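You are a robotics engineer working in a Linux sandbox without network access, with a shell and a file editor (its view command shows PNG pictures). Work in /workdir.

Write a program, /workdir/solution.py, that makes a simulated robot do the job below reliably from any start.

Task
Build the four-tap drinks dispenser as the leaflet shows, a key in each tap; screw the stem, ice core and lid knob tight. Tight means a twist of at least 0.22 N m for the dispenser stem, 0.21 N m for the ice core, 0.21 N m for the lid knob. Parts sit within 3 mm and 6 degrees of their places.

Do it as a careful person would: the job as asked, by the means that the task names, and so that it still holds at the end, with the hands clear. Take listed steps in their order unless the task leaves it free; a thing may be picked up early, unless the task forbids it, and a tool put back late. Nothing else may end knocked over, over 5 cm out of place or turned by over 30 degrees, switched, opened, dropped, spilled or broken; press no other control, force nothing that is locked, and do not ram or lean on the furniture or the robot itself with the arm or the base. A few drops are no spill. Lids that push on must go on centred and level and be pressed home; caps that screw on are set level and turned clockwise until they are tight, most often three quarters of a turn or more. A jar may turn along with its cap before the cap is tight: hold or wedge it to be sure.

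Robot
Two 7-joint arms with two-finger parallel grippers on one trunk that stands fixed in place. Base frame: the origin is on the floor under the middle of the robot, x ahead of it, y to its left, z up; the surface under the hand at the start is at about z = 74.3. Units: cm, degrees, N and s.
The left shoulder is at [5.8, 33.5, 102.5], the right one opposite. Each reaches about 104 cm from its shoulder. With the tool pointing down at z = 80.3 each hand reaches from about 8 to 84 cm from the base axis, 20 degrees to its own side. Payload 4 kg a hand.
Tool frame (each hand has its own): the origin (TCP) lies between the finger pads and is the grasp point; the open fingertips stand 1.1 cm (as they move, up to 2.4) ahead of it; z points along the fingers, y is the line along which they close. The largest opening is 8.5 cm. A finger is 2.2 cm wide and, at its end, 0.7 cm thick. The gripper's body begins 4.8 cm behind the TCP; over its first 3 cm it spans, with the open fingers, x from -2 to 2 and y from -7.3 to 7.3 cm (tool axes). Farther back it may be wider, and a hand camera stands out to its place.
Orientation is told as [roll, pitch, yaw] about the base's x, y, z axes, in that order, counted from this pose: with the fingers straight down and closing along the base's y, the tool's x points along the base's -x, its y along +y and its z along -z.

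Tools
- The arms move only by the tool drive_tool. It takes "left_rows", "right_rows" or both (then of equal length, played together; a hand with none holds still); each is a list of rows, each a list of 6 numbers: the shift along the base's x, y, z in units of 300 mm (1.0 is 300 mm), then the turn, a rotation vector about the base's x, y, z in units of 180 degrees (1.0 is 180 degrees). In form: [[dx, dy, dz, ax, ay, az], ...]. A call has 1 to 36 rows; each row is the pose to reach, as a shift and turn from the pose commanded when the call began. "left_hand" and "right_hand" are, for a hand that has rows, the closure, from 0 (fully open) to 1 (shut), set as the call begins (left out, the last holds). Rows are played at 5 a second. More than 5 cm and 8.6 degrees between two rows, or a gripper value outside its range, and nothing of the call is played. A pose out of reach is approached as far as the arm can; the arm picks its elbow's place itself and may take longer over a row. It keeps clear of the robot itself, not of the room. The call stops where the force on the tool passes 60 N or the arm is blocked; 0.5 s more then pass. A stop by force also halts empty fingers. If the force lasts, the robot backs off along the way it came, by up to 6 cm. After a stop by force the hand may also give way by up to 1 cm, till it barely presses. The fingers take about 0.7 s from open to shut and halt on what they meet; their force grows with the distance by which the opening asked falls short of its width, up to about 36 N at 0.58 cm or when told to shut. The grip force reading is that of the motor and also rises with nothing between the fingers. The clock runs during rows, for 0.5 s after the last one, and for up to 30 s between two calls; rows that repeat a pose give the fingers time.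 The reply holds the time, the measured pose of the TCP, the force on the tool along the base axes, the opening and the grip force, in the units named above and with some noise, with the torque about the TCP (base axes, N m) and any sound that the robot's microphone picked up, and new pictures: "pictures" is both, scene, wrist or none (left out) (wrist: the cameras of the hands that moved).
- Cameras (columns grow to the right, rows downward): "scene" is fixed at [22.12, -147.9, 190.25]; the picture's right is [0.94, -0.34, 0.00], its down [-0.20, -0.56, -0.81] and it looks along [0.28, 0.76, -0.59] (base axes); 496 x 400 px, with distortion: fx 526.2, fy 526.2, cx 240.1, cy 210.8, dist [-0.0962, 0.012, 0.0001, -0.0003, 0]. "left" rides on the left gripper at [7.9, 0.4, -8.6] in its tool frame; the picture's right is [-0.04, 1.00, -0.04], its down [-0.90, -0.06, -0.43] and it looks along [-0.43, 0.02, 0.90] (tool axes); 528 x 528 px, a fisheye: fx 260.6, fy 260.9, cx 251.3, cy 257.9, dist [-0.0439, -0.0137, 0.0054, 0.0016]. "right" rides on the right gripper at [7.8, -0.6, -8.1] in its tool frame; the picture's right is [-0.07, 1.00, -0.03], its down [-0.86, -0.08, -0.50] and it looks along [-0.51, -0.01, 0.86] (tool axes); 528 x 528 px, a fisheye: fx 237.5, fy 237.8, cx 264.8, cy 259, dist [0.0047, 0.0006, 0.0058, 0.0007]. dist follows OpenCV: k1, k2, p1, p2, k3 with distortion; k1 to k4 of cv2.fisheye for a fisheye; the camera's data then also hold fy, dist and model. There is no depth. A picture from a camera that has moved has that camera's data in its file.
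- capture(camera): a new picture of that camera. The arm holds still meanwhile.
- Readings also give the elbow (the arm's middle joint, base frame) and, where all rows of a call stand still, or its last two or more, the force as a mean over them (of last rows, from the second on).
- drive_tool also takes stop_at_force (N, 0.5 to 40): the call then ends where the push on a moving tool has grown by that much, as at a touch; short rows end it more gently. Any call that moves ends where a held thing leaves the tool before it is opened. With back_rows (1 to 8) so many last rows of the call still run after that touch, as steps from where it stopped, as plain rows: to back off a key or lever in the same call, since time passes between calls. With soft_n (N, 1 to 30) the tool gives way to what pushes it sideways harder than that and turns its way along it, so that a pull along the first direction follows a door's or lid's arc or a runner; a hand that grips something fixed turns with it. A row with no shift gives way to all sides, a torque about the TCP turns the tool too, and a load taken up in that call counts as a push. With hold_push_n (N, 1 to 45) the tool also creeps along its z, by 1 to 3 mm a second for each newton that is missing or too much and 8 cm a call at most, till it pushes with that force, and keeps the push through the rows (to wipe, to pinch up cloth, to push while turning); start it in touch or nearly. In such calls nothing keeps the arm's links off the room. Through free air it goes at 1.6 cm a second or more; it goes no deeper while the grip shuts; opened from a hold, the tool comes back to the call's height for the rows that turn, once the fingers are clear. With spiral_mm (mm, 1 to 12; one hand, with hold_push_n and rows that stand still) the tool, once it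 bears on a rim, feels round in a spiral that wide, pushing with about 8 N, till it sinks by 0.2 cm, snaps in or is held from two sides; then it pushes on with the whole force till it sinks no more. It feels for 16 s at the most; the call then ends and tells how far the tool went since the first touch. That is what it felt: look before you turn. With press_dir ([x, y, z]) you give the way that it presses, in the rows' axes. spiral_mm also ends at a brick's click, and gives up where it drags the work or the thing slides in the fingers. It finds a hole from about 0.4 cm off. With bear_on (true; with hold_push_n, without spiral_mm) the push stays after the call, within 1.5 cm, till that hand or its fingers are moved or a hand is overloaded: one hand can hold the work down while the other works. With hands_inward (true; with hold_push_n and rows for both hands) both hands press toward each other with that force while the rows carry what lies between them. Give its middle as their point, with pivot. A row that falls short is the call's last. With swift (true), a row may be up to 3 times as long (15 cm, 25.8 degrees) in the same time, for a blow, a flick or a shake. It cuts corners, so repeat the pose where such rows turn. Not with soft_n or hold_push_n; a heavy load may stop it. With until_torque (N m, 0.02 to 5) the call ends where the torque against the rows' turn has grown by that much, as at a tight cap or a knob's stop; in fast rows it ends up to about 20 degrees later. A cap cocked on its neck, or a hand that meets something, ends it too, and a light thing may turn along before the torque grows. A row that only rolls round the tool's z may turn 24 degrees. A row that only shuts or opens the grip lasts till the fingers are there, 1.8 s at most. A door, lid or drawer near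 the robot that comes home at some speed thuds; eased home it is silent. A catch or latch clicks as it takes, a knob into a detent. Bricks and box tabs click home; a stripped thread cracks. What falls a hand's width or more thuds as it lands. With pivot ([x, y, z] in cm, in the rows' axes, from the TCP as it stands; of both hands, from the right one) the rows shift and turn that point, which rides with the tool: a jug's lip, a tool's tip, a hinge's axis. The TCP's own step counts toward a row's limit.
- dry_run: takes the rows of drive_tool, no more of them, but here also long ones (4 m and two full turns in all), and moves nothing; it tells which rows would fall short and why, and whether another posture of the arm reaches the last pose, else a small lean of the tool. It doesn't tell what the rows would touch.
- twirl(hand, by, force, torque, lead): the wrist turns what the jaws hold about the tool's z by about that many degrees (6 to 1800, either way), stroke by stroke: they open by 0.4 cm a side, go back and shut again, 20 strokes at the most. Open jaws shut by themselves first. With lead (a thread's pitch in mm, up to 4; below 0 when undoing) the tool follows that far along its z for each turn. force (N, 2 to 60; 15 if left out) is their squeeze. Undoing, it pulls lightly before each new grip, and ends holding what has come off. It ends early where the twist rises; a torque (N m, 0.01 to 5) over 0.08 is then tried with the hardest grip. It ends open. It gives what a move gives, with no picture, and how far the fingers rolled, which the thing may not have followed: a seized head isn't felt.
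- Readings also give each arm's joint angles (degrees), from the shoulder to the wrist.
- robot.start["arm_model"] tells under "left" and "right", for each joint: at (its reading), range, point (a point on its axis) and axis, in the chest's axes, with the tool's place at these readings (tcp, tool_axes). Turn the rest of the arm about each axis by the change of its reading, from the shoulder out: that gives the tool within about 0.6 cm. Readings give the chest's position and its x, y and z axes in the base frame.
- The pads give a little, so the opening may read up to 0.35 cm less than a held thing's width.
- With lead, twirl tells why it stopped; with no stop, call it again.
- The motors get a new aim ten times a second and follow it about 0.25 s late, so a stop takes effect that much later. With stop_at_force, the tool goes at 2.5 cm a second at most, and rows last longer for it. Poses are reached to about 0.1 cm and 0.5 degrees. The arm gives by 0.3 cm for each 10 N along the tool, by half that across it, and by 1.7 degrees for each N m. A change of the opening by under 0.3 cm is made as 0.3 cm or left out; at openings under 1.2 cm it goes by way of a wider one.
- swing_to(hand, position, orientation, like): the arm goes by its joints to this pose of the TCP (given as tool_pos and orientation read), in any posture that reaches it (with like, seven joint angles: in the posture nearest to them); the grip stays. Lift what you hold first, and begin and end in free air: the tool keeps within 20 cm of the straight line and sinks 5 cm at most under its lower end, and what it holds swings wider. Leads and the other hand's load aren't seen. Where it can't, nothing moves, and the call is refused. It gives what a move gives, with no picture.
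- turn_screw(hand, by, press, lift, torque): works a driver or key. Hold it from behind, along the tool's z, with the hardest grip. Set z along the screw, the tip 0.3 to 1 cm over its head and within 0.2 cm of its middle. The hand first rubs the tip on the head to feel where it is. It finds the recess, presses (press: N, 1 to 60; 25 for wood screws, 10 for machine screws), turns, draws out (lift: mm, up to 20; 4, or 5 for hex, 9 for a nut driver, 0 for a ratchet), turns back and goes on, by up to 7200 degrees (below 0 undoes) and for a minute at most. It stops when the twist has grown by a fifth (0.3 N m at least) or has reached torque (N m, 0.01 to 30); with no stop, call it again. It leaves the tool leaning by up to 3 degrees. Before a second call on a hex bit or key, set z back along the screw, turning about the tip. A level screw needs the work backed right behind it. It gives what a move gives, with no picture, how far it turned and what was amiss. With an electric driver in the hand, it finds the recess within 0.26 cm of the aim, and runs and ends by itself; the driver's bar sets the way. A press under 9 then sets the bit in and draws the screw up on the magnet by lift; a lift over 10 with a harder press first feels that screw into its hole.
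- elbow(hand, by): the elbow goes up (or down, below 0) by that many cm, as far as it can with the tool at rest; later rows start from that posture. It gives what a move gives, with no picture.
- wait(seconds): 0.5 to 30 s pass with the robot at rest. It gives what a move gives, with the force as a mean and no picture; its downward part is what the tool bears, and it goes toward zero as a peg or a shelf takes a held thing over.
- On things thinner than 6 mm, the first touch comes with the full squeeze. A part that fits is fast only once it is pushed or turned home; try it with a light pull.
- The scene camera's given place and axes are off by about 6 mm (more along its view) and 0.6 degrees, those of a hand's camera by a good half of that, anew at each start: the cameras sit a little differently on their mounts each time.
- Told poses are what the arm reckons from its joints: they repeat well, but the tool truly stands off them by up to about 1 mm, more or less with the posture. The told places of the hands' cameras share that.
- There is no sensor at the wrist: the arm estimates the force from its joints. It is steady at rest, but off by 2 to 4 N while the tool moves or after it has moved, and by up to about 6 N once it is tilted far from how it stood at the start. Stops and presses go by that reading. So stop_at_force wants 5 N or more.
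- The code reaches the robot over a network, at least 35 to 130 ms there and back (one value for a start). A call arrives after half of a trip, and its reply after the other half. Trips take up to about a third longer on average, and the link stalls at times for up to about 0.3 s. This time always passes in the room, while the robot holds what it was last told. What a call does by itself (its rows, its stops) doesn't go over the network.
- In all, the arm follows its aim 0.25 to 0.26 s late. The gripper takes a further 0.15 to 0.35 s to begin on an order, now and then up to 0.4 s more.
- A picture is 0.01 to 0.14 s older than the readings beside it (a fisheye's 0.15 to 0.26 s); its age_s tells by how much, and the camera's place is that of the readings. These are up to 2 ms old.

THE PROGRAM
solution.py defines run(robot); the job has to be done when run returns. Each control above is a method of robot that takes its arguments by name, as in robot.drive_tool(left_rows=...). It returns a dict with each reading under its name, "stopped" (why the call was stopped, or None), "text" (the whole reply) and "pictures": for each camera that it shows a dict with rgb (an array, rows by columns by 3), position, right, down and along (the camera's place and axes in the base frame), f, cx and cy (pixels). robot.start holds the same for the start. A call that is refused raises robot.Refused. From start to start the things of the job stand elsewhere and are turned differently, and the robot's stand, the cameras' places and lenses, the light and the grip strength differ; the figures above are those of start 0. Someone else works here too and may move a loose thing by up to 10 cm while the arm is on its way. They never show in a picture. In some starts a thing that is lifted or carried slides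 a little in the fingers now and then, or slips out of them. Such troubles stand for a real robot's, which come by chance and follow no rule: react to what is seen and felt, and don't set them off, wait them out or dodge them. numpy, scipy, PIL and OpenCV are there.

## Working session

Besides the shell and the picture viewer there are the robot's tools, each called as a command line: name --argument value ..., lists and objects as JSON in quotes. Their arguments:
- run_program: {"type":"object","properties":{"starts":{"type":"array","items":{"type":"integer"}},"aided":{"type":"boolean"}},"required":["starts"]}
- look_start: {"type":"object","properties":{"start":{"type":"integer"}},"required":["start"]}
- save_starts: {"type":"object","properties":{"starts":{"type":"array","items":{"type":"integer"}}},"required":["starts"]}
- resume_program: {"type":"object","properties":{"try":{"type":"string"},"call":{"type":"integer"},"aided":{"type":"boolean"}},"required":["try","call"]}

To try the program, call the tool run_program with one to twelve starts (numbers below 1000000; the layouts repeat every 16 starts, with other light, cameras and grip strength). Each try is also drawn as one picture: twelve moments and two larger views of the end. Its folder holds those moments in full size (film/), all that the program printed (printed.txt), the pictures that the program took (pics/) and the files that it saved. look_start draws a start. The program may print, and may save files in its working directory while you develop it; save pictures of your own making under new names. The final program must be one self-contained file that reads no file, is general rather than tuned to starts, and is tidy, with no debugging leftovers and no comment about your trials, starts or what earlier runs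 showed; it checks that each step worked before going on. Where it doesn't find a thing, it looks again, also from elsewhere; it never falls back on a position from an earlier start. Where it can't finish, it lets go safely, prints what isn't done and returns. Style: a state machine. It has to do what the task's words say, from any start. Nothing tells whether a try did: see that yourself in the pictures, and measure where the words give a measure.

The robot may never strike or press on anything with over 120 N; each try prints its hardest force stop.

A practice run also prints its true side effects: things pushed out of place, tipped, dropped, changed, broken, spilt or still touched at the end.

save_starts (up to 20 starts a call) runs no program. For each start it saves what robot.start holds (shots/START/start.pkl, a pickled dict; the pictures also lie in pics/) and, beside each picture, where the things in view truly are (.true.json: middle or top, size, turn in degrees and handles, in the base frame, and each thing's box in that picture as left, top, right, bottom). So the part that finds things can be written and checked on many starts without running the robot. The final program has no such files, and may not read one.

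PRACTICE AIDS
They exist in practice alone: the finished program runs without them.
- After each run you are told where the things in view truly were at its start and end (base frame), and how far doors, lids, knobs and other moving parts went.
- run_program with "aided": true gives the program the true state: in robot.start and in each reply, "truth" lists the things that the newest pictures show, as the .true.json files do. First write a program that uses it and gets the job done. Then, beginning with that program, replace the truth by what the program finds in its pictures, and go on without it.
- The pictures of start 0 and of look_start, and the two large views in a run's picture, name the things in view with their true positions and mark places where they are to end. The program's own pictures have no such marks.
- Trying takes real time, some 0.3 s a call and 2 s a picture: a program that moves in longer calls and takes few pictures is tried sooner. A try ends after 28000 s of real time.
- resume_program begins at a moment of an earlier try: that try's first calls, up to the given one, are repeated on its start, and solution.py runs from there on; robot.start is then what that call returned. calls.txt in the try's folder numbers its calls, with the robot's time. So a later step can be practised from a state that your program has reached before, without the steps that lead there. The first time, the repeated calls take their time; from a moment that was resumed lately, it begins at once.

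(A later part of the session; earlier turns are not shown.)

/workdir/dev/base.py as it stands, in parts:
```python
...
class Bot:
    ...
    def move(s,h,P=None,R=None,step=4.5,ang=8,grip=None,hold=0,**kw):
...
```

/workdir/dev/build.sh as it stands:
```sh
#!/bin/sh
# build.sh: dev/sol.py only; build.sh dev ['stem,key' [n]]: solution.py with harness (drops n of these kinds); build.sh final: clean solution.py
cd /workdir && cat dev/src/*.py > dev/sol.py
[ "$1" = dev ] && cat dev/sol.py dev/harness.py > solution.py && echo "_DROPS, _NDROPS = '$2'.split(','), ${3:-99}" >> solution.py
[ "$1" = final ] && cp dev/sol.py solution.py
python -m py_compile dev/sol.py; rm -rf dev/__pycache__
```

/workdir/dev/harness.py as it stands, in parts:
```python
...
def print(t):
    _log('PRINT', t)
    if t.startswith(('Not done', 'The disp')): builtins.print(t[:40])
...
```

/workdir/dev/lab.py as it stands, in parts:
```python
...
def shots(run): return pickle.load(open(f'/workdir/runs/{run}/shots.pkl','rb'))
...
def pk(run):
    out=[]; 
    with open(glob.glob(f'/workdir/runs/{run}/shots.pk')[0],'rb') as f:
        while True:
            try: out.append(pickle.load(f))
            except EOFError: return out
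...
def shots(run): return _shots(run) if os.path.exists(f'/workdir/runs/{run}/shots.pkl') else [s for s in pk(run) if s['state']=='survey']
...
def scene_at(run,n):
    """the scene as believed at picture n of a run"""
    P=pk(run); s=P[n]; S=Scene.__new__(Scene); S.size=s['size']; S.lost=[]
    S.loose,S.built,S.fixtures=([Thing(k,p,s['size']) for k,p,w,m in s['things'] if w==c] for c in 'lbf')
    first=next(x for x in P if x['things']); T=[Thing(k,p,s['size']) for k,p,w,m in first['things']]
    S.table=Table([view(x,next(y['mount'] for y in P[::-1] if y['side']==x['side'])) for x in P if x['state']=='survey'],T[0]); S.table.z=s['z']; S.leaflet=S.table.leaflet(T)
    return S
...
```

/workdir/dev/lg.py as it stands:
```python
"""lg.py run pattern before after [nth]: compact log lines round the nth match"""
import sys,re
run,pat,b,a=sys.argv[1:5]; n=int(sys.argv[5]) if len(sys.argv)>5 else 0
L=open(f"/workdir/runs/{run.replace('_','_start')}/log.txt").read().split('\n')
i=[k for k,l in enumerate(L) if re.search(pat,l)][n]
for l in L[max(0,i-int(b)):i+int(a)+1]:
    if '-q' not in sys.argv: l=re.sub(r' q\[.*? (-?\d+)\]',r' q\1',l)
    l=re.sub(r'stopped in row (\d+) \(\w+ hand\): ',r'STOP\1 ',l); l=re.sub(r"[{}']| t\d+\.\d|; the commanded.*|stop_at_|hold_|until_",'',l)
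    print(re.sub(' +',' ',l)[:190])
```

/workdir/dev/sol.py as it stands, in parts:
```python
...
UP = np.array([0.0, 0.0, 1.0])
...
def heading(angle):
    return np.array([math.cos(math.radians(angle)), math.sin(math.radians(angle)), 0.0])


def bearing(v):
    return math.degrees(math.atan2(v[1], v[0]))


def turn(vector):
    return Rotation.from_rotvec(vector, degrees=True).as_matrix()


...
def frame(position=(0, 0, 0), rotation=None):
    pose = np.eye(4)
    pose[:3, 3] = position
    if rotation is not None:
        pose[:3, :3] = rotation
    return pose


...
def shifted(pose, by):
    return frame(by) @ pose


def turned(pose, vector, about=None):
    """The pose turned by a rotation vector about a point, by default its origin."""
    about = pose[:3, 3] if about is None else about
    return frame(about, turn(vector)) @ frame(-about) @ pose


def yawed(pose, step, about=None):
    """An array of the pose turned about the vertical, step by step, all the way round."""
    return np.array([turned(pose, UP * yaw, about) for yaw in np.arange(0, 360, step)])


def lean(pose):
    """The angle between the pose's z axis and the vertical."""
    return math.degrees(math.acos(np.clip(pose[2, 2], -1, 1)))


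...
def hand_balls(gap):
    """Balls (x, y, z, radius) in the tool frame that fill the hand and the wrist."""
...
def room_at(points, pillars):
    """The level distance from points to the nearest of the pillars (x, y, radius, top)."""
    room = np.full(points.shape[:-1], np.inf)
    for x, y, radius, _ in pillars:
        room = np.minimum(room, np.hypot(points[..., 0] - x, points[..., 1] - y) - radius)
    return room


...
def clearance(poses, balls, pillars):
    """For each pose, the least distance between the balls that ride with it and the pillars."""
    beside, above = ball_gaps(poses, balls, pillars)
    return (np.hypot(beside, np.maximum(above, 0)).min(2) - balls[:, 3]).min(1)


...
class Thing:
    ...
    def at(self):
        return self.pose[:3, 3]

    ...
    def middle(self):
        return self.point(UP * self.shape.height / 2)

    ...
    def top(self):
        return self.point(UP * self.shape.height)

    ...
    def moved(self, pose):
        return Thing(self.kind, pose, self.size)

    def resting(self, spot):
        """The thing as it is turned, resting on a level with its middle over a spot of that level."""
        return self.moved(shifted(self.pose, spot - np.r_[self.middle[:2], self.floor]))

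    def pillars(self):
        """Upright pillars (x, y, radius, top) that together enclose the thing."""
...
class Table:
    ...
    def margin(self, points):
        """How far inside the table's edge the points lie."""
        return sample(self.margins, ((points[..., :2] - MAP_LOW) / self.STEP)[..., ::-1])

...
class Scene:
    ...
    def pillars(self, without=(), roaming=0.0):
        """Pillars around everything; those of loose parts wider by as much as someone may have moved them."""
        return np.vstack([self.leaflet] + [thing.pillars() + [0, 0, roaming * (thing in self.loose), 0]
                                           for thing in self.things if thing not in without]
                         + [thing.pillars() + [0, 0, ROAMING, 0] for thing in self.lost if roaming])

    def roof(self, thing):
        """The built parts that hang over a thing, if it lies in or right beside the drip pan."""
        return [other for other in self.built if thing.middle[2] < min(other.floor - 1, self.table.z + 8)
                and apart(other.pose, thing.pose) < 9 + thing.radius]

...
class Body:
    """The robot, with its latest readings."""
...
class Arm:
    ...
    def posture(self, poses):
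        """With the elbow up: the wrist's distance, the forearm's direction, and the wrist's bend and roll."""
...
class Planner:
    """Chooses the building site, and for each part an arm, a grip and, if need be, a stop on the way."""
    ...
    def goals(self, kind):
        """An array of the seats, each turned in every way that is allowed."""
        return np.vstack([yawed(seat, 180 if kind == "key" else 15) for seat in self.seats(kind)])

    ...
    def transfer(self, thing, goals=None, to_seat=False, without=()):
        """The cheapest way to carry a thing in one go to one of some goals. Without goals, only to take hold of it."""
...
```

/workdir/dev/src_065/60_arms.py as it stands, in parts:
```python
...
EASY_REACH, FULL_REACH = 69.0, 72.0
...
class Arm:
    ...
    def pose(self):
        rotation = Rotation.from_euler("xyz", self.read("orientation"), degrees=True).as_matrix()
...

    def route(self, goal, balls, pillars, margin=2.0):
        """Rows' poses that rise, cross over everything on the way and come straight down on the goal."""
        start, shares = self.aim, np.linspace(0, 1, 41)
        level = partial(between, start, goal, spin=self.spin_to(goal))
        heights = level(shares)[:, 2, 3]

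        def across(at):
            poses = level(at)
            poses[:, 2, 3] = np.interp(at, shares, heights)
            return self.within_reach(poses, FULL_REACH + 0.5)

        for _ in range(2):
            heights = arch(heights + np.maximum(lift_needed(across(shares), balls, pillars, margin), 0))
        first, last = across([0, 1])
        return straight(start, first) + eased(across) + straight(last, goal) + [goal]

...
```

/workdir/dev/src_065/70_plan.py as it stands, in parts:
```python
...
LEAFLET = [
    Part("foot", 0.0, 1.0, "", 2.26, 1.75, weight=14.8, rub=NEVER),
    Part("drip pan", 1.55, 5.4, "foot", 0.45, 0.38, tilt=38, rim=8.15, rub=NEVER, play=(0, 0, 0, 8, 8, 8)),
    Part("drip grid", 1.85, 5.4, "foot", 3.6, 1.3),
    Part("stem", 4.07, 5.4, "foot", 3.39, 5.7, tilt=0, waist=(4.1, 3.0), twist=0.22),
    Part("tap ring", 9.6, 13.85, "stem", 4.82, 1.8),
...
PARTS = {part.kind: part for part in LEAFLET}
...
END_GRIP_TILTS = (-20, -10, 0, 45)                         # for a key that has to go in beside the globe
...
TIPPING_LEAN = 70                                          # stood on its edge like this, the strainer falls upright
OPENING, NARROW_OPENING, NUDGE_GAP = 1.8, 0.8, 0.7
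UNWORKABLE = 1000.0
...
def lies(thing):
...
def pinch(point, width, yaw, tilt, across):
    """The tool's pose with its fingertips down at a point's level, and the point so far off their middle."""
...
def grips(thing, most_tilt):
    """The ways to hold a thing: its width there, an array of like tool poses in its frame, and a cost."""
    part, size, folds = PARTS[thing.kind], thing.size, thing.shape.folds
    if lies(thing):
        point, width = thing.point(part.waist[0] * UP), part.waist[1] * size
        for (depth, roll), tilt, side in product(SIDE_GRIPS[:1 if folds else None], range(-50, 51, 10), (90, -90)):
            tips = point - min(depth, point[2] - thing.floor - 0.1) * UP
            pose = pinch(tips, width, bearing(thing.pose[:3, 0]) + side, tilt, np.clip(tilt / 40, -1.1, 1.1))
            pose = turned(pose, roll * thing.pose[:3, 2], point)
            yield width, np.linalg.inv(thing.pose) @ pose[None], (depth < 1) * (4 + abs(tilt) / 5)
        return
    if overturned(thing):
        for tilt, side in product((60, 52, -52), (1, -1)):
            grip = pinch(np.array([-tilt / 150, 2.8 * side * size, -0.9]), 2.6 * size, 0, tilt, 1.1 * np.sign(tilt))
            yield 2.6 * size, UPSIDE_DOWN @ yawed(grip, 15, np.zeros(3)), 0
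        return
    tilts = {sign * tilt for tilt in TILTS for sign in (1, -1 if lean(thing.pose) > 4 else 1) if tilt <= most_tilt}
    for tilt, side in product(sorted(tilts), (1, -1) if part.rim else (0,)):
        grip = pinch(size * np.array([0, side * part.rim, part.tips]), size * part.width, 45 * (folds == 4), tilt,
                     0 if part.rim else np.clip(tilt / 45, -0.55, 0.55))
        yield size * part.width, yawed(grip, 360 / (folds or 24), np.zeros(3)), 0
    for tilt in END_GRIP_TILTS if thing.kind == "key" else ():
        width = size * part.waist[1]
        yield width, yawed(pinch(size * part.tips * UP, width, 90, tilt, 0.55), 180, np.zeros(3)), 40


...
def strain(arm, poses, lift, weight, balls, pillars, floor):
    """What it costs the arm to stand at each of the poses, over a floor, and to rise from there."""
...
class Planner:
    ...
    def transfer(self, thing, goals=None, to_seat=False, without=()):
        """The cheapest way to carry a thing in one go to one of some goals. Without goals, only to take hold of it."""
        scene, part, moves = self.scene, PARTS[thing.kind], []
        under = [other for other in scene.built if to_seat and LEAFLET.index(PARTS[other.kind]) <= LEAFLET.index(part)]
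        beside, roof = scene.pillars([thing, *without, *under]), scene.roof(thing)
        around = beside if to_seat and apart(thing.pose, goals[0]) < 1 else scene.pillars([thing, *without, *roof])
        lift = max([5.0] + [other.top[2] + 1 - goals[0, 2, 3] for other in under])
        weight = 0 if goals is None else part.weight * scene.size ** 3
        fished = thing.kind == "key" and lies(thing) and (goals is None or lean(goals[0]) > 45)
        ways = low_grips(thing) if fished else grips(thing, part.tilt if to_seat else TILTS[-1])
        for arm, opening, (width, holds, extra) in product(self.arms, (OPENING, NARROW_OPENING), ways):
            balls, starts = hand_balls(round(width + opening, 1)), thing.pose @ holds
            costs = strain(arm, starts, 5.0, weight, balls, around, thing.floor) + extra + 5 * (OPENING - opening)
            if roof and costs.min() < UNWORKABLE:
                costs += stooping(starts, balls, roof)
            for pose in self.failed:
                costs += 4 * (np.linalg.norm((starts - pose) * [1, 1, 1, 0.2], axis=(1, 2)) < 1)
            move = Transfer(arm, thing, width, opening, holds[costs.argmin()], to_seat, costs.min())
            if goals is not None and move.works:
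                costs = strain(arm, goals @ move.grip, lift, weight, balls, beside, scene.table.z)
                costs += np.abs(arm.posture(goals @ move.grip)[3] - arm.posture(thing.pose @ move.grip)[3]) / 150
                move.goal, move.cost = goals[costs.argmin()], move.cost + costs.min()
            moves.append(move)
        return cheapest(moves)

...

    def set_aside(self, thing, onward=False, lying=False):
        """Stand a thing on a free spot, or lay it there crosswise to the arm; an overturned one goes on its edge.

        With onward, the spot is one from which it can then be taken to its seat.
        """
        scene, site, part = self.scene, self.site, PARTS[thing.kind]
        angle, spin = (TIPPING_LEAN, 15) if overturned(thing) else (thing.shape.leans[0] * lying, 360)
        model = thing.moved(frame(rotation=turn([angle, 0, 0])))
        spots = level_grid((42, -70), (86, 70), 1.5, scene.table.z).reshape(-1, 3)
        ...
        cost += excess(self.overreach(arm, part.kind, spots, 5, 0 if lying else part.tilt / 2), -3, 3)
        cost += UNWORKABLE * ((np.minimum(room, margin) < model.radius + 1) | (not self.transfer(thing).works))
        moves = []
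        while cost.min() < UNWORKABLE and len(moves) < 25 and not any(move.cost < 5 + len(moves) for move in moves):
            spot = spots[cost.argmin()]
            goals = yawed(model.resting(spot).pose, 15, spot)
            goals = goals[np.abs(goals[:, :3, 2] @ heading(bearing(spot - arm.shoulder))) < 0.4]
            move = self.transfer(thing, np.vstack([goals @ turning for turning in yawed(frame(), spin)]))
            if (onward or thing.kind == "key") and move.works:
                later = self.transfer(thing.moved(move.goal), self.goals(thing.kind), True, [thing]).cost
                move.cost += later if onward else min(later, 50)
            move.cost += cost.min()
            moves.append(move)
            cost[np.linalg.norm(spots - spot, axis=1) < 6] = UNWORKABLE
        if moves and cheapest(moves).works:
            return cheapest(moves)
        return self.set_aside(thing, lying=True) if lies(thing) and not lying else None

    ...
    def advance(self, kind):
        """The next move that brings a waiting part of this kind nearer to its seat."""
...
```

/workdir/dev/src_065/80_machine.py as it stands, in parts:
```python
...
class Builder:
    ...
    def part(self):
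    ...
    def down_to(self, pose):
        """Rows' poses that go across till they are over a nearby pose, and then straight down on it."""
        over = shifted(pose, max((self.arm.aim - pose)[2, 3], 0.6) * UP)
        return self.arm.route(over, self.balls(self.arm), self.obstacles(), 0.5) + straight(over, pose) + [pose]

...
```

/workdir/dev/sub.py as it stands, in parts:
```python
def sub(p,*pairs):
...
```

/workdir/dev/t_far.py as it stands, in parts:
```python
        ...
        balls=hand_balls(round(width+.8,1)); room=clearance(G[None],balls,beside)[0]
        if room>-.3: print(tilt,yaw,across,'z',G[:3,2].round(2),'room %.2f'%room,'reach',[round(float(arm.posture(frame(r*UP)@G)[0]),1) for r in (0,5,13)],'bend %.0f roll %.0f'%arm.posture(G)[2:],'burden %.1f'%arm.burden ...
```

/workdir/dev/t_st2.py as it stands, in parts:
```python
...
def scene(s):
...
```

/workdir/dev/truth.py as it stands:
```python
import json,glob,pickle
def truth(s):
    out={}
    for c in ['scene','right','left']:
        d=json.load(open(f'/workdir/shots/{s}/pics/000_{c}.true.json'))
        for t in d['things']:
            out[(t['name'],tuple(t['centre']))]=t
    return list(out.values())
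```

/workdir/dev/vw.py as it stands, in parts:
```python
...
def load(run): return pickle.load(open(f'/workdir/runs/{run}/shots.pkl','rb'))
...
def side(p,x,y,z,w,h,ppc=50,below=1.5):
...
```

```bash
cd /workdir/dev; cat throws.py; nproc; sed -n 1,40p src/10_geometry.py | grep -nE "WRIST_BACK|def "; grep -n "def turned" -A6 src/10_geometry.py; grep -n "def scene_at" -A22 lab.py
```

```text
_plan, _aim = Builder.plan, Builder.aim
_TH = dict(n=0, on=False)
def plan(self):
    if self.step.kind == 'strainer' and not self.shaken:
        if _TH['n'] >= _THROWS: return State.FINISH if _QUIT else _plan(self)
        _TH['n'] += 1; S = self.scene; keys = [k for k in S.built if k.kind == 'key']; self.tries.clear()
        for i in _ST['rng'].permutation(4):
            key = keys[i]; m = self.planner.transfer(key, key.pose[None], True)
            if m.works:
                S.built.remove(key); S.loose.append(key); self.take_arm(m.arm); self.move = m; _TH['on'] = True
                return State.APPROACH
        return State.PLAN
    _TH['on'] = False
    return _plan(self)
def aim(self):
    if not _TH['on']: return _aim(self)
    _TH['on'] = False; rng, arm, c = _ST['rng'], self.arm, self.scene.built[0].at
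    a = turned(arm.aim, -UP * np.sign(arm.roll) * rng.uniform(22, 40), c); b = shifted(turned(a, unit((a[:3, 3] - c) * [1, 1, 0]) * rng.choice([-14, 14])), -3.5 * UP)
    arm.follow(straight(arm.aim, a, b), stop_at_force=8); arm.follow([shifted(arm.aim, unit((c - self.carried().at) * [1, 1, 0]) * d) for d in (.2, .4, .6)], stop_at_force=5)
    self.held = None; arm.ask_gap(self.move.width + 0.9)
    try: arm.stay(8, pictures='scene')
    except Slipped: pass
    T = [t for t in self.body.robot.capture(camera='scene').get('truth') or [] if t['name'] == 'tap key' and t['centre'][2] < c[2] + 9]
    _log('DROP key', [(round(float(np.linalg.norm((t['centre'] - c)[:2])), 1), round(bearing(t['centre'] - c)), round(float(t['centre'][2] - c[2]), 1), t['tilt']) for t in T])
    self.scene.loose.remove(self.move.thing); arm.go(straight(arm.aim, b, self.raised(b, 4))); self.shaken, self.nudged, self.move = True, 0, None
    return State.INSPECT
Builder.plan, Builder.aim = plan, aim
2
38:def unit(v):
78:def turned(pose, vector, about=None):
79-    """The pose turned by a rotation vector about a point, by default its origin."""
80-    about = pose[:3, 3] if about is None else about
81-    return frame(about, turn(vector)) @ frame(-about) @ pose
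82-
83-
84-def yawed(pose, step, about=None):
45:def scene_at(run,n):
46-    """the scene as believed at picture n of a run"""
47-    P=pk(run); s=P[n]; S=Scene.__new__(Scene); S.size=s['size']; S.lost=[]
48-    S.loose,S.built,S.fixtures=([Thing(k,p,s['size']) for k,p,w,m in s['things'] if w==c] for c in 'lbf')
49-    first=next(x for x in P if x['things']); T=[Thing(k,p,s['size']) for k,p,w,m in first['things']]
50-    S.table=Table([view(x,next(y['mount'] for y in P[::-1] if y['side']==x['side'])) for x in P if x['state']=='survey'],T[0]); S.table.z=s['z']; S.leaflet=S.table.leaflet(T)
51-    return S
52-def thrown_scene(run,n):
53-    S=scene_at(run,n); T=[t for s in pk(run)[n:n+3] for t in s['truth'] if t['name']=='tap key']
54-    S.loose=[t for t in S.loose if t.kind!='key']; S.built=[t for t in S.built if t.kind!='key' or any(np.linalg.norm(x['centre']-t.middle)<1.5 for x in T)]
55-    return S
56-def raw_view(run,n,like,gap=0):
57-    """a saved picture of an unaided run, with the mounts of a logged run of that start"""
58-    import json
59-    f=glob.glob(f"/workdir/runs/{run}/pics/{n:03d}_*.png")[0]; side=f.split('_')[-1][:-4]; p=json.load(open(f[:-3]+'json')); p['rgb']=cv2.imread(f)[...,::-1]
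60-    s=next(x for x in pk(like)[::-1] if x['side']==side); cam=lambda p:frame(p['position'],np.array([p['right'],p['down'],p['along']]).T)
61-    return View(p,side,cam(p)@np.linalg.inv(cam(s['picture']))@s['tool'],gap,s['mount'])
```

```bash
cd /workdir/dev; cat > t_far2.py <<'E'
from lab import *
if not os.path.exists('insp.pkl'):
    D={}
    for d in sorted(glob.glob('/workdir/runs/0[456][0-9]_*'))[::-1]:
        run=os.path.basename(d); lay=int(run.split('start')[1])%16
        if lay in D or not os.path.exists(d+'/shots.pk'): continue
        P=pk(run); n=[i for i,s in enumerate(P) if s['state']=='inspect']
        if n and P[0]['state']=='survey': D[lay]=(run,n[0],scene_at(run,n[0]))
        if hasattr(pk,'cache_clear'): pk.cache_clear()
    pickle.dump(D,open('insp.pkl','wb'))
D=pickle.load(open('insp.pkl','rb')); arms=Body(FakeRobot).arms
for lay,(run,n,S) in sorted(D.items()):
    out=[]
    for k in [t for t in S.built if t.kind=='key']:
        Z=copy(S); Z.built=[t for t in S.built if t is not k]; Z.loose=[k]; Z.fixtures=[]; Pl=Planner(Z,arms); Pl.site=S.built[0].at
        m=Pl.transfer(k,Pl.goals('key'),True); out.append(f"{m.cost:.0f}"+(f"/{m.arm.posture(m.goal@m.grip)[0]:.0f}" if m.works else ''))
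    print(lay,run,n,S.built[0].at.round(0),round(S.size,2),'d %.0f'%min(np.linalg.norm((S.built[0].at-a.shoulder)[:2]) for a in arms),out)
E
timeout 560 python t_far2.py
```

```text
0 051_start64 91 [ 56. -61.  74.] 1.0 d 57 ['48/67', '41/62', '41/61', '1012']
1 055_start81 94 [ 61. -13.  74.] 1.04 d 59 ['42/49', '42/67', '47/68', '42/40']
2 055_start82 84 [ 66. -27.  74.] 0.98 d 61 ['52/70', '43/63', '41/60', '43/68']
3 055_start83 90 [ 65. -23.  74.] 0.97 d 60 ['50/70', '41/66', '41/62', '42/64']
4 055_start84 87 [ 54. -62.  75.] 1.04 d 56 ['42/47', '45/65', '43/69', '42/43']
5 055_start85 92 [58. -3. 74.] 1.01 d 60 ['49/69', '42/55', '41/43', '42/54']
6 055_start86 78 [ 66. -28.  74.] 0.98 d 61 ['53/33', '42/67', '54/70', '41/63']
7 055_start87 94 [ 58. -61.  75.] 1.0 d 59 ['1012', '42/43', '41/51', '47/67']
8 055_start88 87 [57.  2. 73.] 1.03 d 60 ['41/66', '44/67', '41/58', '42/67']
9 066_start105 90 [ 65. -29.  74.] 1.04 d 59 ['50/70', '41/62', '44/69', '41/65']
10 055_start90 82 [ 64. -17.  73.] 0.98 d 60 ['42/59', '41/61', '53/70', '41/67']
11 055_start91 88 [ 65. -23.  74.] 0.99 d 60 ['42/51', '41/47', '49/68', '48/68']
12 061_start92 91 [ 58. -53.  73.] 0.97 d 56 ['46/65', '65/27', '41/61', '41/58']
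13 061_start93 85 [ 66. -30.  73.] 1.05 d 60 ['42/51', '47/67', '50/69', '42/40']
14 047_start78 85 [ 64. -15.  74.] 0.99 d 61 ['1008', '42/57', '41/61', '41/62']
15 051_start79 83 [ 65. -29.  74.] 0.97 d 60 ['41/64', '1009', '41/67', '42/59']
```

```bash
cd /workdir/dev; python - <<'E'
from sub import *
sub('60_arms.py',('''    def route(self, goal, balls''','''    def leaned(self, pose):
        """The pose, with the wrist leaned toward the shoulder if it would be out of reach."""
        axis = heading(bearing(pose[:3, 3] - self.shoulder) - 90)
        poses = (turned(pose, angle * axis) for angle in range(20))
        return next((pose for pose in poses if self.posture(pose)[0] < FULL_REACH + 0.5), pose)

    def route(self, goal, balls'''))
sub('80_machine.py',('''        over = shifted(pose, max((self.arm.aim - pose)[2, 3], 0.6) * UP)
''','''        over = self.arm.leaned(shifted(pose, max((self.arm.aim - pose)[2, 3], 0.6) * UP))
'''))
sub('70_plan.py',('''            if (onward or thing.kind == "key") and move.works:
                later = self.transfer(thing.moved(move.goal), self.goals(thing.kind), True, [thing]).cost
''','''            if (onward or lying or thing.kind == "key") and move.works:
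                ends = yawed(frame(spot), 15) if lying else self.goals(thing.kind)
                later = self.transfer(thing.moved(move.goal), ends, not lying, [thing]).cost
'''),('''        lift = max([5.0] + [other.top[2] + 1 - goals[0, 2, 3] for other in under])
''','''        lift = max([5.0] + [other.top[2] + 1 - goals[0, 2, 3] for other in under])
'''))
E
./build.sh; cat > t_far3.py <<'E'
from lab import *
D=pickle.load(open('insp.pkl','rb')); arms=Body(FakeRobot).arms; part=PARTS['key']
for lay,i in ((0,3),(7,0),(14,0),(15,1)):
    S=D[lay][2]; k=[t for t in S.built if t.kind=='key'][i]
    Z=copy(S); Z.built=[t for t in S.built if t is not k]; Z.loose=[k]; Z.fixtures=[]; Pl=Planner(Z,arms); Pl.site=S.built[0].at
    beside=Z.pillars([k]+[o for o in Z.built if LEAFLET.index(PARTS[o.kind])<=LEAFLET.index(part)]); arm=arms[1]
    for tilt,across in ((0,.55),(2,.55),(2,.9),(3,.9),(4,1.1)):
        width=2.44*S.size; g=yawed(pinch(S.size*part.tips*UP,width,90,tilt,across),180,np.zeros(3))[0]
        for G in Pl.goals('key')@g:
            balls=hand_balls(round(width+.8,1)); room=clearance(G[None],balls,beside)[0]
            if room>-.3: print(lay,tilt,across,'room %.2f'%room,'reach',[round(float(arm.posture(frame(r*UP)@G)[0]),1) for r in (0,3,5)],'bend %.0f'%arm.posture(frame(5*UP)@G)[2])
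E
python t_far3.py
```

```text
0 0 0.55 room 0.54 reach [53.2, 54.4, 55.2] bend 66
0 2 0.55 room 0.12 reach [54.3, 55.4, 56.3] bend 69
0 2 0.9 room 0.47 reach [54.0, 55.1, 55.9] bend 69
0 3 0.9 room 0.26 reach [54.5, 55.7, 56.5] bend 71
0 4 1.1 room 0.24 reach [54.9, 56.0, 56.8] bend 72
7 0 0.55 room 0.12 reach [67.4, 68.3, 69.0] bend 87
7 2 0.9 room 0.04 reach [66.8, 67.7, 68.4] bend 84
7 3 0.9 room -0.17 reach [66.3, 67.2, 67.9] bend 82
7 4 1.1 room -0.18 reach [66.0, 67.0, 67.6] bend 81
14 0 0.55 room 0.57 reach [70.6, 71.5, 72.1] bend 96
14 2 0.55 room 0.14 reach [69.5, 70.4, 71.0] bend 90
14 2 0.9 room 0.49 reach [69.9, 70.7, 71.4] bend 91
14 3 0.9 room 0.27 reach [69.3, 70.2, 70.8] bend 89
14 4 1.1 room 0.26 reach [69.0, 69.8, 70.5] bend 87
15 0 0.55 room 0.22 reach [68.9, 69.8, 70.4] bend 90
15 2 0.55 room -0.22 reach [67.9, 68.7, 69.4] bend 85
15 2 0.9 room 0.13 reach [68.2, 69.0, 69.7] bend 86
15 3 0.9 room -0.09 reach [67.6, 68.5, 69.2] bend 84
15 4 1.1 room -0.11 reach [67.3, 68.2, 68.8] bend 82
```

```bash
cd /workdir/dev; python - <<'E'
from lab import *
D=pickle.load(open('insp.pkl','rb')); arms=Body(FakeRobot).arms; part=PARTS['key']
for lay,i in ((0,3),(12,1)):
    S=D[lay][2]; k=[t for t in S.built if t.kind=='key'][i]
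    Z=copy(S); Z.built=[t for t in S.built if t is not k]; Z.loose=[k]; Z.fixtures=[]; Pl=Planner(Z,arms); Pl.site=S.built[0].at
    beside=Z.pillars([k]+[o for o in Z.built if LEAFLET.index(PARTS[o.kind])<=LEAFLET.index(part)]); arm=arms[1]
    for tilt,across in ((-10,.55),(0,.55),(20,.55),(25,.55),(30,.55),(38,.55),(45,.55)):
        width=2.44*S.size; g=yawed(pinch(S.size*part.tips*UP,width,90,tilt,across),180,np.zeros(3))[0]
        for G in Pl.goals('key')@g:
            balls=hand_balls(round(width+.8,1)); room=clearance(G[None],balls,beside)[0]
            if room>-.3: print(lay,tilt,across,'room %.2f'%room,'reach',[round(float(arm.posture(frame(r*UP)@G)[0]),1) for r in (0,5)],'bend %.0f roll %.0f'%arm.posture(G)[2:],'cost %.0f'%strain(arm,G[None],5,3,balls,beside,S.table.z)[0], 'room up',[round(float(clearance((frame(r*UP)@G)[None],balls,beside)[0]),2) for r in (2,4,6)])
E
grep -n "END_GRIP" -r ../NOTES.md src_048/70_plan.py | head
```

```text
0 -10 0.55 room 1.47 reach [47.7, 49.8] bend 42 roll 171 cost 2018 room up [1.47, 1.51, 1.51]
0 0 0.55 room 0.54 reach [53.2, 55.2] bend 58 roll 171 cost 2017 room up [0.62, 0.76, 1.44]
0 20 0.55 room 0.59 reach [43.0, 45.3] bend 27 roll -9 cost 2 room up [0.59, 0.59, 0.59]
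0 25 0.55 room 0.66 reach [40.1, 42.4] bend 18 roll -8 cost 4 room up [0.66, 0.66, 0.66]
0 30 0.55 room 0.74 reach [37.3, 39.5] bend 9 roll -8 cost 1005 room up [0.74, 0.74, 0.74]
0 38 0.55 room 0.88 reach [32.7, 34.9] bend 8 roll -7 cost 2011 room up [0.88, 0.88, 0.88]
0 45 0.55 room 1.02 reach [28.9, 30.9] bend 24 roll -7 cost 1012 room up [1.02, 1.02, 1.02]
12 -10 0.55 room 1.72 reach [46.0, 48.0] bend 39 roll 175 cost 2020 room up [1.72, 1.75, 1.75]
12 0 0.55 room 0.21 reach [51.5, 53.4] bend 55 roll 175 cost 2020 room up [0.87, 1.08, 1.68]
12 20 0.55 room 0.84 reach [41.4, 43.5] bend 23 roll -4 cost 2 room up [0.84, 0.84, 0.84]
12 25 0.55 room 0.91 reach [38.5, 40.6] bend 15 roll -3 cost 4 room up [0.91, 0.91, 0.91]
12 30 0.55 room 0.99 reach [35.6, 37.8] bend 7 roll -2 cost 1007 room up [0.99, 0.99, 0.99]
12 38 0.55 room 1.13 reach [31.1, 33.2] bend 14 roll -1 cost 1011 room up [1.13, 1.13, 1.13]
12 45 0.55 room 1.27 reach [27.4, 29.3] bend 29 roll 0 cost 13 room up [1.27, 1.27, 1.27]
src_048/70_plan.py:48:END_GRIP_TILTS = (-20, -10, 0, 45)                         # for a key that has to go in beside the globe
src_048/70_plan.py:101:    for tilt in END_GRIP_TILTS if thing.kind == "key" else ():
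```

```bash
cd /workdir/dev; python - <<'E'
from sub import *
sub('70_plan.py',('''END_GRIP_TILTS = (-20, -10, 0, 45)                         # for a key that has to go in beside the globe
''',''),
('''OPENING, NARROW_OPENING''','''# For a key that has to go in beside the globe: the tilt, how far off the pads' middle it is held, and a cost.
END_GRIPS = [(-20, 0.55, 40), (-10, 0.55, 40), (0, 0.55, 40), (45, 0.55, 40), (20, 0.55, 60), (1, 0.85, 60)]
OPENING, NARROW_OPENING''') if 0 else ('''OPENING, NARROW_OPENING, NUDGE_GAP =''','''# For a key that has to go in beside the globe: the tilt, how far off the pads' middle it is held, and a cost.
END_GRIPS = [(tilt, 0.55, 40) for tilt in (-20, -10, 0, 45)] + [(20, 0.55, 60), (0, 0.8, 60), (2, 0.8, 60)]
OPENING, NARROW_OPENING, NUDGE_GAP ='''),
('''    for tilt in END_GRIP_TILTS if thing.kind == "key" else ():
''','''    for tilt, across, cost in END_GRIPS if thing.kind == "key" else ():
'''),("width, 90, tilt, 0.55), 180, np.zeros(3)), 40","width, 90, tilt, across), 180, np.zeros(3)), cost"))
E
./build.sh; python t_far2.py | cut -d'[' -f3 | tr '\n' ' '; cat > t_far4.py <<'E'
"""offline: a key thrown to a random spot; the planner's moves till it is seated"""
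from lab import *
import time
D=pickle.load(open('insp.pkl','rb')); arms=Body(FakeRobot).arms
for seed in map(int,sys.argv[1:]):
    rng=np.random.default_rng(seed); lay=seed%16; S=pickle.loads(pickle.dumps(D[lay][2])); c=S.built[0].at
    k=[t for t in S.built if t.kind=='key'][rng.integers(4)]; S.built.remove(k)
    while True:
        spot=c+rng.uniform(10.5,25)*heading(bearing(k.at-c)+rng.uniform(-90,90))
        if room_at(spot,S.pillars())>2 and S.table.margin(spot[None])[0]>2: break
    k.pose=k.moved(frame(rotation=turn(UP*rng.uniform(0,360))@turn([104,0,0]))).resting(spot).pose
    if seed==105:
        S=pickle.load(open('s105b.pkl','rb')); k=S.loose.pop(); spot=np.r_[67,-43,c[2]]; k.pose=k.moved(frame(rotation=turn(UP*80)@turn([104,0,0]))).resting(spot).pose
    S.loose.append(k); Pl=Planner(S,arms); out=[]; t0=time.time()
    for _ in range(7):
        m=Pl.advance('key')
        if m is None: out.append('NONE'); break
        out.append(('seat' if m.to_seat else m.thing.kind if m.thing.kind!='key' else 'lay' if lean(m.goal)>45 else 'stand')+f'{m.cost:.0f}'); m.thing.pose=m.goal
        if m.to_seat: break
    print(seed,(spot-c)[:2].round(0),*out,f'{time.time()-t0:.0f}s',flush=True)
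E
(timeout 540 python t_far4.py 105 $(seq 0 2 46) > o1.txt &  timeout 540 python t_far4.py $(seq 1 2 47) > o2.txt; wait); cat o1.txt o2.txt
```

```text
'48/67', '41/62', '41/61', '64/43'] '42/49', '42/67', '47/68', '42/40'] '52/70', '43/63', '41/60', '43/68'] '50/70', '41/66', '41/62', '42/64'] '42/47', '45/65', '43/69', '42/43'] '49/69', '42/55', '41/43', '42/54'] '53/33', '42/67', '54/70', '41/63'] '68/68', '42/43', '41/51', '47/67'] '41/66', '44/67', '41/58', '42/67'] '50/70', '41/62', '44/69', '41/65'] '42/59', '41/61', '53/70', '41/67'] '42/51', '41/47', '49/68', '48/68'] '46/65', '63/41', '41/61', '41/58'] '42/51', '47/67', '50/69', '42/40'] '72/70', '42/57', '41/61', '41/62'] '41/64', '70/69', '41/67', '42/59'] 105 [  2. -14.] lay5 lay6 lay4 lay4 lay4 lay4 lay6 6s
0 [ 5. 14.] lay4 seat28 2s
2 [-1. 12.] stand47 seat42 2s
4 [-4. 18.] lay7 stand46 seat42 5s
6 [ -2. -15.] lay7 stand48 seat42 5s
8 [ 11. -18.] lay15 seat5 5s
10 [-0. 13.] lay6 lay4 stand44 seat41 6s
12 [ -8. -10.] lay8 stand47 seat42 6s
14 [13. 10.] lay9 stand68 seat66 5s
16 [17. -3.] lay10 seat7 2s
18 [17. 13.] lay6 stand46 seat42 4s
20 [-5. 10.] lay13 seat3 4s
22 [11.  7.] lay6 seat3 1s
24 [12. 12.] stand45 seat42 2s
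26 [14.  3.] lay23 seat5 4s
28 [ 13. -19.] lay6 seat5 2s
30 [  5. -16.] lay3 stand68 seat66 5s
32 [ 4. 12.] lay8 seat28 1s
34 [ 13. -19.] lay5 stand50 seat47 5s
36 [16. -1.] lay7 stand46 seat43 3s
38 [ -8. -12.] lay12 seat17 2s
40 [-7.  8.] NONE 1s
42 [-6. 20.] seat15 0s
44 [ -7. -12.] seat9 0s
46 [19. -4.] lay12 seat4 3s
1 [24.  4.] lay9 stand46 seat44 5s
3 [-10.  -8.] lay10 seat18 2s
5 [-2. 15.] lay10 seat4 3s
7 [ 21. -10.] lay12 stand47 seat44 5s
9 [  4. -14.] seat3 0s
11 [ 1. 11.] lay16 seat2 4s
13 [ 4. 14.] lay7 seat5 2s
15 [-14. -17.] seat5 0s
17 [13. -1.] lay19 stand46 seat44 7s
19 [-15. -19.] seat10 0s
21 [ 12. -15.] lay4 seat3 2s
23 [9. 8.] lay8 stand71 seat65 5s
25 [ -1. -13.] lay5 seat22 1s
27 [ 3. 15.] lay6 seat4 1s
29 [ 2. 14.] lay4 seat4 3s
31 [-4. 11.] lay18 stand45 seat41 8s
33 [-10. -16.] knob0 seat13 0s
35 [ 4. 17.] lay10 stand48 seat45 5s
37 [  4. -20.] NONE 1s
39 [14.  1.] lay20 stand47 seat44 7s
41 [-8. 20.] seat7 0s
43 [10. -5.] NONE 1s
45 [ 4. 10.] NONE 1s
47 [-11.  -7.] lay8 seat12 2s
```

```bash
cd /workdir/dev; python - <<'E'
from lab import *
arms=Body(FakeRobot).arms
S=pickle.load(open('s105b.pkl','rb')); c=S.built[0].at; k=S.loose[-1]; spot=np.r_[67,-43,c[2]]; k.pose=k.moved(frame(rotation=turn(UP*80)@turn([104,0,0]))).resting(spot).pose
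Pl=Planner(S,arms)
for i in range(3):
    m=Pl.advance('key'); k.pose=m.goal; print(k.middle.round(1),bearing(k.pose[:3,2]),bool(S.roof(k)))
T=Planner.transfer
def tr(self,thing,goals=None,to_seat=False,without=()):
    m=T(self,thing,goals,to_seat,without); print('  ',thing.middle[:2].round(0),'lean %.0f'%lean(thing.pose),'->',None if goals is None else (goals[0][:2,3].round(0),round(lean(goals[0]))),to_seat,round(m.cost),m.arm.side[0],end=';'); return m
Planner.transfer=tr
import io,contextlib
b=io.StringIO()
with contextlib.redirect_stdout(b): Pl.advance('key')
print('\n'.join(b.getvalue().split(';')[:14]))
E
```

```text
[ 60.  -46.   75.2] -90.0 True
[ 64.5 -49.   75.2] -90.0 True
[ 58.5 -46.   75.2] -90.0 True
   [ 58. -46.] lean 104 -> (array([ 72., -30.]), 0) True 1001 r
   [ 58. -46.] lean 104 -> None False 0 r
   [ 58. -46.] lean 104 -> (array([ 63., -46.]), 104) False 1 r
   [ 63. -48.] lean 104 -> (array([ 63., -48.]), 0) False 3 r
```

```bash
cd /workdir/dev; python - <<'E'
from sub import *
sub('70_plan.py',('''                ends = yawed(frame(spot), 15) if lying else self.goals(thing.kind)
                later = self.transfer(thing.moved(move.goal), ends, not lying, [thing]).cost
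                move.cost += later if onward else min(later, 50)
''','''                move.cost += min(self.sequel(thing, move.goal), UNWORKABLE if onward else 50)
'''),('''    def set_aside(self''','''    def sequel(self, thing, pose):
        """What it will cost to go on with a thing from a pose: to stand it up if it lies there, else to seat it."""
        later = thing.moved(pose)
        if not lies(later):
            return self.transfer(later, self.goals(thing.kind), True, [thing]).cost
        upright = yawed(frame([*later.middle[:2], later.floor]), 15)
        return UNWORKABLE if self.scene.roof(later) else self.transfer(later, upright, False, [thing]).cost

    def set_aside(self'''))
E
./build.sh; cat >> t_far4.py <<'E'
    if out[-1]=='NONE':
        print('   at',k.middle.round(0),'site',c.round(0),'bearing %.0f'%bearing(k.pose[:3,2]),'roof',[t.kind for t in S.roof(k)],'hold %.0f'%Pl.transfer(k).cost,'alone %.0f'%Pl.transfer(k,without=S.loose+S.fixtures).cost,'rooms',{t.kind:round(float(room_at(k.middle,t.pillars())),1) for t in S.things if t is not k and t.floor<c[2]+3 and room_at(k.middle,t.pillars())<6},'leaflet %.0f'%room_at(k.middle,S.leaflet))
E
timeout 540 python t_far4.py 105 10 40 37 43 45
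```

```text
105 [  2. -14.] lay7 stand50 seat45 3s
10 [-0. 13.] lay6 stand44 seat41 5s
40 [-7.  8.] NONE 1s
   at [50. 11. 74.] site [57.  2. 73.] bearing 25 roof ['key'] hold 1001 alone 8 rooms {'foot': 4.4, 'drip pan': 2.5, 'drip grid': 3.2, 'seal rest': 2.3} leaflet 45
37 [  4. -20.] NONE 1s
   at [ 62. -23.  74.] site [58. -3. 74.] bearing 163 roof [] hold 1002 alone 0 rooms {'knob': 2.2, 'seal rest': 2.8} leaflet 34
43 [10. -5.] NONE 1s
   at [ 75. -28.  75.] site [ 65. -23.  74.] bearing -148 roof ['key'] hold 1005 alone 1005 rooms {'foot': 4.7, 'drip pan': 2.8, 'drip grid': 3.7} leaflet 16
45 [ 4. 10.] NONE 1s
   at [ 70. -20.  74.] site [ 66. -30.  73.] bearing -47 roof ['key'] hold 1001 alone 1001 rooms {'foot': 4.4, 'drip pan': 2.4, 'drip grid': 3.2} leaflet 26
```

```bash
cd /workdir/dev; sed -n 218,232p ../runs/065_start105/calls.txt | tr '\n' ';'; python -c "
import json
for n in (282,285,288): j=json.load(open(f'/workdir/runs/065_start105/pics/{n}_right.json')); print({k:v for k,v in j.items() if 't' in k and k not in ('right','dist')})"; SHAKEN=1 SCENE=s105.pkl python resume.py 066_105 90 INSPECT
```

```text
218 619.1 s drive_tool;219 620.0 s drive_tool;220 622.6 s drive_tool;221 627.2 s drive_tool;222 629.2 s drive_tool;223 630.4 s drive_tool;224 632.2 s drive_tool;225 637.2 s drive_tool;226 638.0 s drive_tool;227 640.5 s drive_tool;228 645.0 s drive_tool;229 647.0 s drive_tool;230 648.3 s drive_tool;231 650.1 s drive_tool;232 651.1 s drive_tool;{'position': [60.37, -35.51, 109.75]}
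{'position': [65.93, -19.97, 108.9]}
{'position': [74.63, -36.41, 100.94]}
resume from call 241 inspect None
241 671.6 s drive_tool
   c241 t671.6 r 7  [70.23 -27.25 100.87] [-0.1 0.1 -62.9] F
```

resume_program --try "065_start105" --call 230 --aided true

```text
start 105: the program ran to its end; ended at 1272 s after 129 calls; force stops 0; side effects: none; picture: runs/068_start105/film.png
truly, at the start (base frame, cm): dispenser foot middle [74.4, -22.0, 77.3], turned -91.0 degrees; drip pan middle [82.2, 2.7, 75.2], turned -69.0 degrees; drip grid middle [71.3, -60.8, 75.6], turned -101.0 degrees; tap ring middle [67.9, 13.9, 76.3], turned -52.0 degrees; tap key middle [51.1, -31.7, 76.7], turned 82.0 degrees; tap key middle [50.2, -36.1, 76.7], turned 3.0 degrees; tap key middle [49.2, -40.5, 76.7], turned -153.0 degrees; tap key middle [48.3, -44.8, 76.7], turned 175.0 degrees; rubber seal middle [60.2, -15.6, 75.8], turned 65.0 degrees; glass globe middle [84.9, 23.0, 78.7], turned -84.0 degrees; strainer ring middle [55.7, -57.4, 75.2], turned -145.0 degrees; dispenser lid middle [68.8, -40.9, 76.4], turned -108.0 degrees; dispenser stem middle [65.3, -1.1, 80.4], turned -108.0 degrees; ice core middle [55.1, -48.7, 80.6], turned -94.0 degrees; lid knob middle [50.7, -26.0, 76.0], turned -57.0 degrees; key block middle [49.7, -38.3, 75.3], turned -102.0 degrees
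truly, at the end (base frame, cm): drip pan middle [64.2, -29.7, 76.8], turned -97.0 degrees; drip grid middle [64.3, -29.7, 77.5], turned -73.0 degrees; tap ring middle [64.3, -29.7, 86.3], turned -102.0 degrees; tap key middle [65.2, -42.8, 75.3], turned -98.0 degrees; tap key middle [62.7, -36.7, 88.3], turned -14.0 degrees; tap key middle [57.4, -28.2, 88.3], turned -95.0 degrees; tap key middle [65.8, -22.8, 88.3], turned 171.0 degrees; rubber seal middle [64.3, -29.7, 88.4], turned 52.0 degrees; glass globe middle [64.3, -29.7, 92.9], turned -128.0 degrees; strainer ring middle [55.7, -57.4, 75.2], turned -145.0 degrees; dispenser lid middle [76.5, -46.0, 76.4], turned -113.0 degrees; dispenser stem middle [64.3, -29.7, 84.7], turned 105.0 degrees; ice core middle [64.3, -29.7, 95.3], turned 120.0 degrees; lid knob middle [50.7, -26.0, 76.0], turned -57.0 degrees; key block middle [49.7, -38.3, 75.3], turned -102.0 degrees
Not done: key, key, strainer, lid, knob
```

```bash
cd /workdir/dev; grep -E 'PLAN|FOUND|PRINT|KEYS' ../runs/068_start105/log.txt | cut -c1-130 | head -30; python lg.py 068_105 ' c1 ' 0 12 0; sed -n 230,250p ../runs/065_start105/calls.txt | sed 's/ s drive_tool//' | tr '\n' ';'
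```

```text
PRINT strainer, inspect: the right arm was stopped: stopped in row 7 (right hand): the arm was blocked; the commanded pose is now 
 RECOVER -> PLAN cpu 0
PRINT strainer, inspect: the right arm was stopped: stopped in row 7 (right hand): the arm was blocked; the commanded pose is now 
 RECOVER -> PLAN cpu 0
PRINT strainer, inspect: it slipped out of the fingers
 RECOVER -> PLAN cpu 0
 KEYS v[0, 1, 2, 3] ring -9.6 -31:-14.5/ 149:8.0/ -121:6.0/-3
 KEYS v[4, 5, 6, 7] ring 8.5 80:-3.3/4 170:-4.1/
 FOUND v[8, 9, 10] key m0.53 lean 104 rise 0.0 err[ 0.01 -0.02 -0.12] tilt 103
 FOUND v[11, 12, 13] key m0.17 lean 104 rise 3.1 err[  2.69  -1.71 -10.01] tilt 0
 FIND -> PLAN cpu 11
PLAN key left [ 59.78 -26.25  78.74] -> spot [56.54  9.73 75.62] tilt 97 cost 17.4
PRINT key, approach: it is not where it was
 RECOVER -> PLAN cpu 0
 FOUND v[21, 22, 23] key m0.19 lean 104 rise 3.1 err[  5.31  -2.08 -10.01] tilt 0
 FIND -> PLAN cpu 18
PLAN key right [ 64.06 -27.21  78.74] -> spot [ 66.46 -50.27  75.62] tilt 46 cost 22.6
PRINT key, approach: it is not where it was
 RECOVER -> PLAN cpu 0
 FOUND v[34, 35, 36] key m0.18 lean 104 rise 3.1 err[ -0.37  -1.67 -10.01] tilt 0
 FIND -> PLAN cpu 26
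PLAN key left [ 67.13 -24.98  78.74] -> spot [64.26 -5.26 75.62] tilt 44 cost 5.6
PRINT key, approach: it is not where it was
 RECOVER -> PLAN cpu 0
 FOUND v[38, 39, 40] key m0.14 lean 104 rise 3.1 err[  0.74   3.26 -10.01] tilt 0
 FIND -> PLAN cpu 1
PLAN key left [ 64.33 -32.03  78.74] -> spot [64.26 -5.26 75.62] tilt 44 cost 10.9
PRINT key, grasp: the fingers met something
 RECOVER -> PLAN cpu 0
 FOUND v[43, 44, 45] key m0.13 lean 104 rise 3.1 err[  6.68  -2.28 -10.01] tilt 0
 c1 r 36 [64.84 -28.98 97.86] [2.0 6.8 43.4] F[-4.4 0.2 -6.4] T[-0.07 -0.15 -0.1] g3.15/37.5 q-122 STOP7 the arm was blocked
!! inspect strainer: Setback(the right arm was stopped: STOP7 the arm was blocked
PRINT strainer, inspect: the right arm was stopped: STOP7 the arm was blocked
 RECOVER -> PLAN cpu 0
 c2 r 36 [65.1 -28.95 97.95] [3.3 13.4 44.2] F[-1.4 0.9 -8.6] T[-0.19 -0.34 -0.02] g3.15/37.8 q-126 STOP7 the arm was blocked
!! inspect strainer: Setback(the right arm was stopped: STOP7 the arm was blocked
PRINT strainer, inspect: the right arm was stopped: STOP7 the arm was blocked
 RECOVER -> PLAN cpu 0
 c3 r 36 [63.13 -29.3 104.92] [4.0 13.7 44.1] F[1.1 -1.6 0.6] T[0.28 -0.13 -0.08] g0.0/31.5 q-133 STOP4 the held thing left the tool
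!! inspect strainer: Slipped(it slipped out of the fingers)
PRINT strainer, inspect: it slipped out of the fingers
 RECOVER -> PLAN cpu 0
 c4 r 36 [71.02 -28.3 101.38] [-0.1 0.2 -68.8] F[0.0 -1.0 -1.0] T[0.26 -0.12 -0.01] g0.0/31.2 q104 
230 648.3;231 650.1;232 651.1;233 651.9;234 654.3;235 655.5;236 657.3;237 658.8;238 666.7;239 668.5;240 674.4;241 678.6;242 681.9;243 699.1;244 701.7;245 705.0;246 706.2;247 711.2;248 713.8;249 716.4;250 717.6;
```

resume_program --try "065_start105" --call 238 --aided true

```text
start 105: the program ran to its end; ended at 1196 s after 153 calls; force stops 0; side effects: none; picture: runs/069_start105/film.png
truly, at the start (base frame, cm): dispenser foot middle [74.4, -22.0, 77.3], turned -91.0 degrees; drip pan middle [82.2, 2.7, 75.2], turned -69.0 degrees; drip grid middle [71.3, -60.8, 75.6], turned -101.0 degrees; tap ring middle [67.9, 13.9, 76.3], turned -52.0 degrees; tap key middle [51.1, -31.7, 76.7], turned 82.0 degrees; tap key middle [50.2, -36.1, 76.7], turned 3.0 degrees; tap key middle [49.2, -40.5, 76.7], turned -153.0 degrees; tap key middle [48.3, -44.8, 76.7], turned 175.0 degrees; rubber seal middle [60.2, -15.6, 75.8], turned 65.0 degrees; glass globe middle [84.9, 23.0, 78.7], turned -84.0 degrees; strainer ring middle [55.7, -57.4, 75.2], turned -145.0 degrees; dispenser lid middle [68.8, -40.9, 76.4], turned -108.0 degrees; dispenser stem middle [65.3, -1.1, 80.4], turned -108.0 degrees; ice core middle [55.1, -48.7, 80.6], turned -94.0 degrees; lid knob middle [50.7, -26.0, 76.0], turned -57.0 degrees; key block middle [49.7, -38.3, 75.3], turned -102.0 degrees
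truly, at the end (base frame, cm): dispenser foot middle [64.9, -29.0, 77.3], turned -77.0 degrees; drip pan middle [64.9, -28.9, 76.8], turned -99.0 degrees; drip grid middle [65.0, -29.0, 77.5], turned -75.0 degrees; tap ring middle [65.0, -29.0, 86.3], turned -109.0 degrees; tap key middle [71.6, -31.3, 88.3], turned -111.0 degrees; tap key middle [62.6, -35.6, 88.3], turned -20.0 degrees; tap key middle [58.3, -26.6, 88.3], turned -110.0 degrees; tap key middle [67.3, -22.3, 88.3], turned 160.0 degrees; glass globe middle [65.0, -28.9, 92.9], turned -136.0 degrees; strainer ring middle [65.0, -29.0, 90.0], turned -128.0 degrees; dispenser lid middle [64.9, -28.9, 98.4], turned -101.0 degrees; dispenser stem middle [64.9, -29.0, 84.7], turned 99.0 degrees; ice core middle [64.9, -29.0, 95.3], turned 114.0 degrees; lid knob middle [64.9, -29.0, 101.9], turned 27.0 degrees; key block middle [49.7, -38.3, 75.3], turned -102.0 degrees
The dispenser is built.
```

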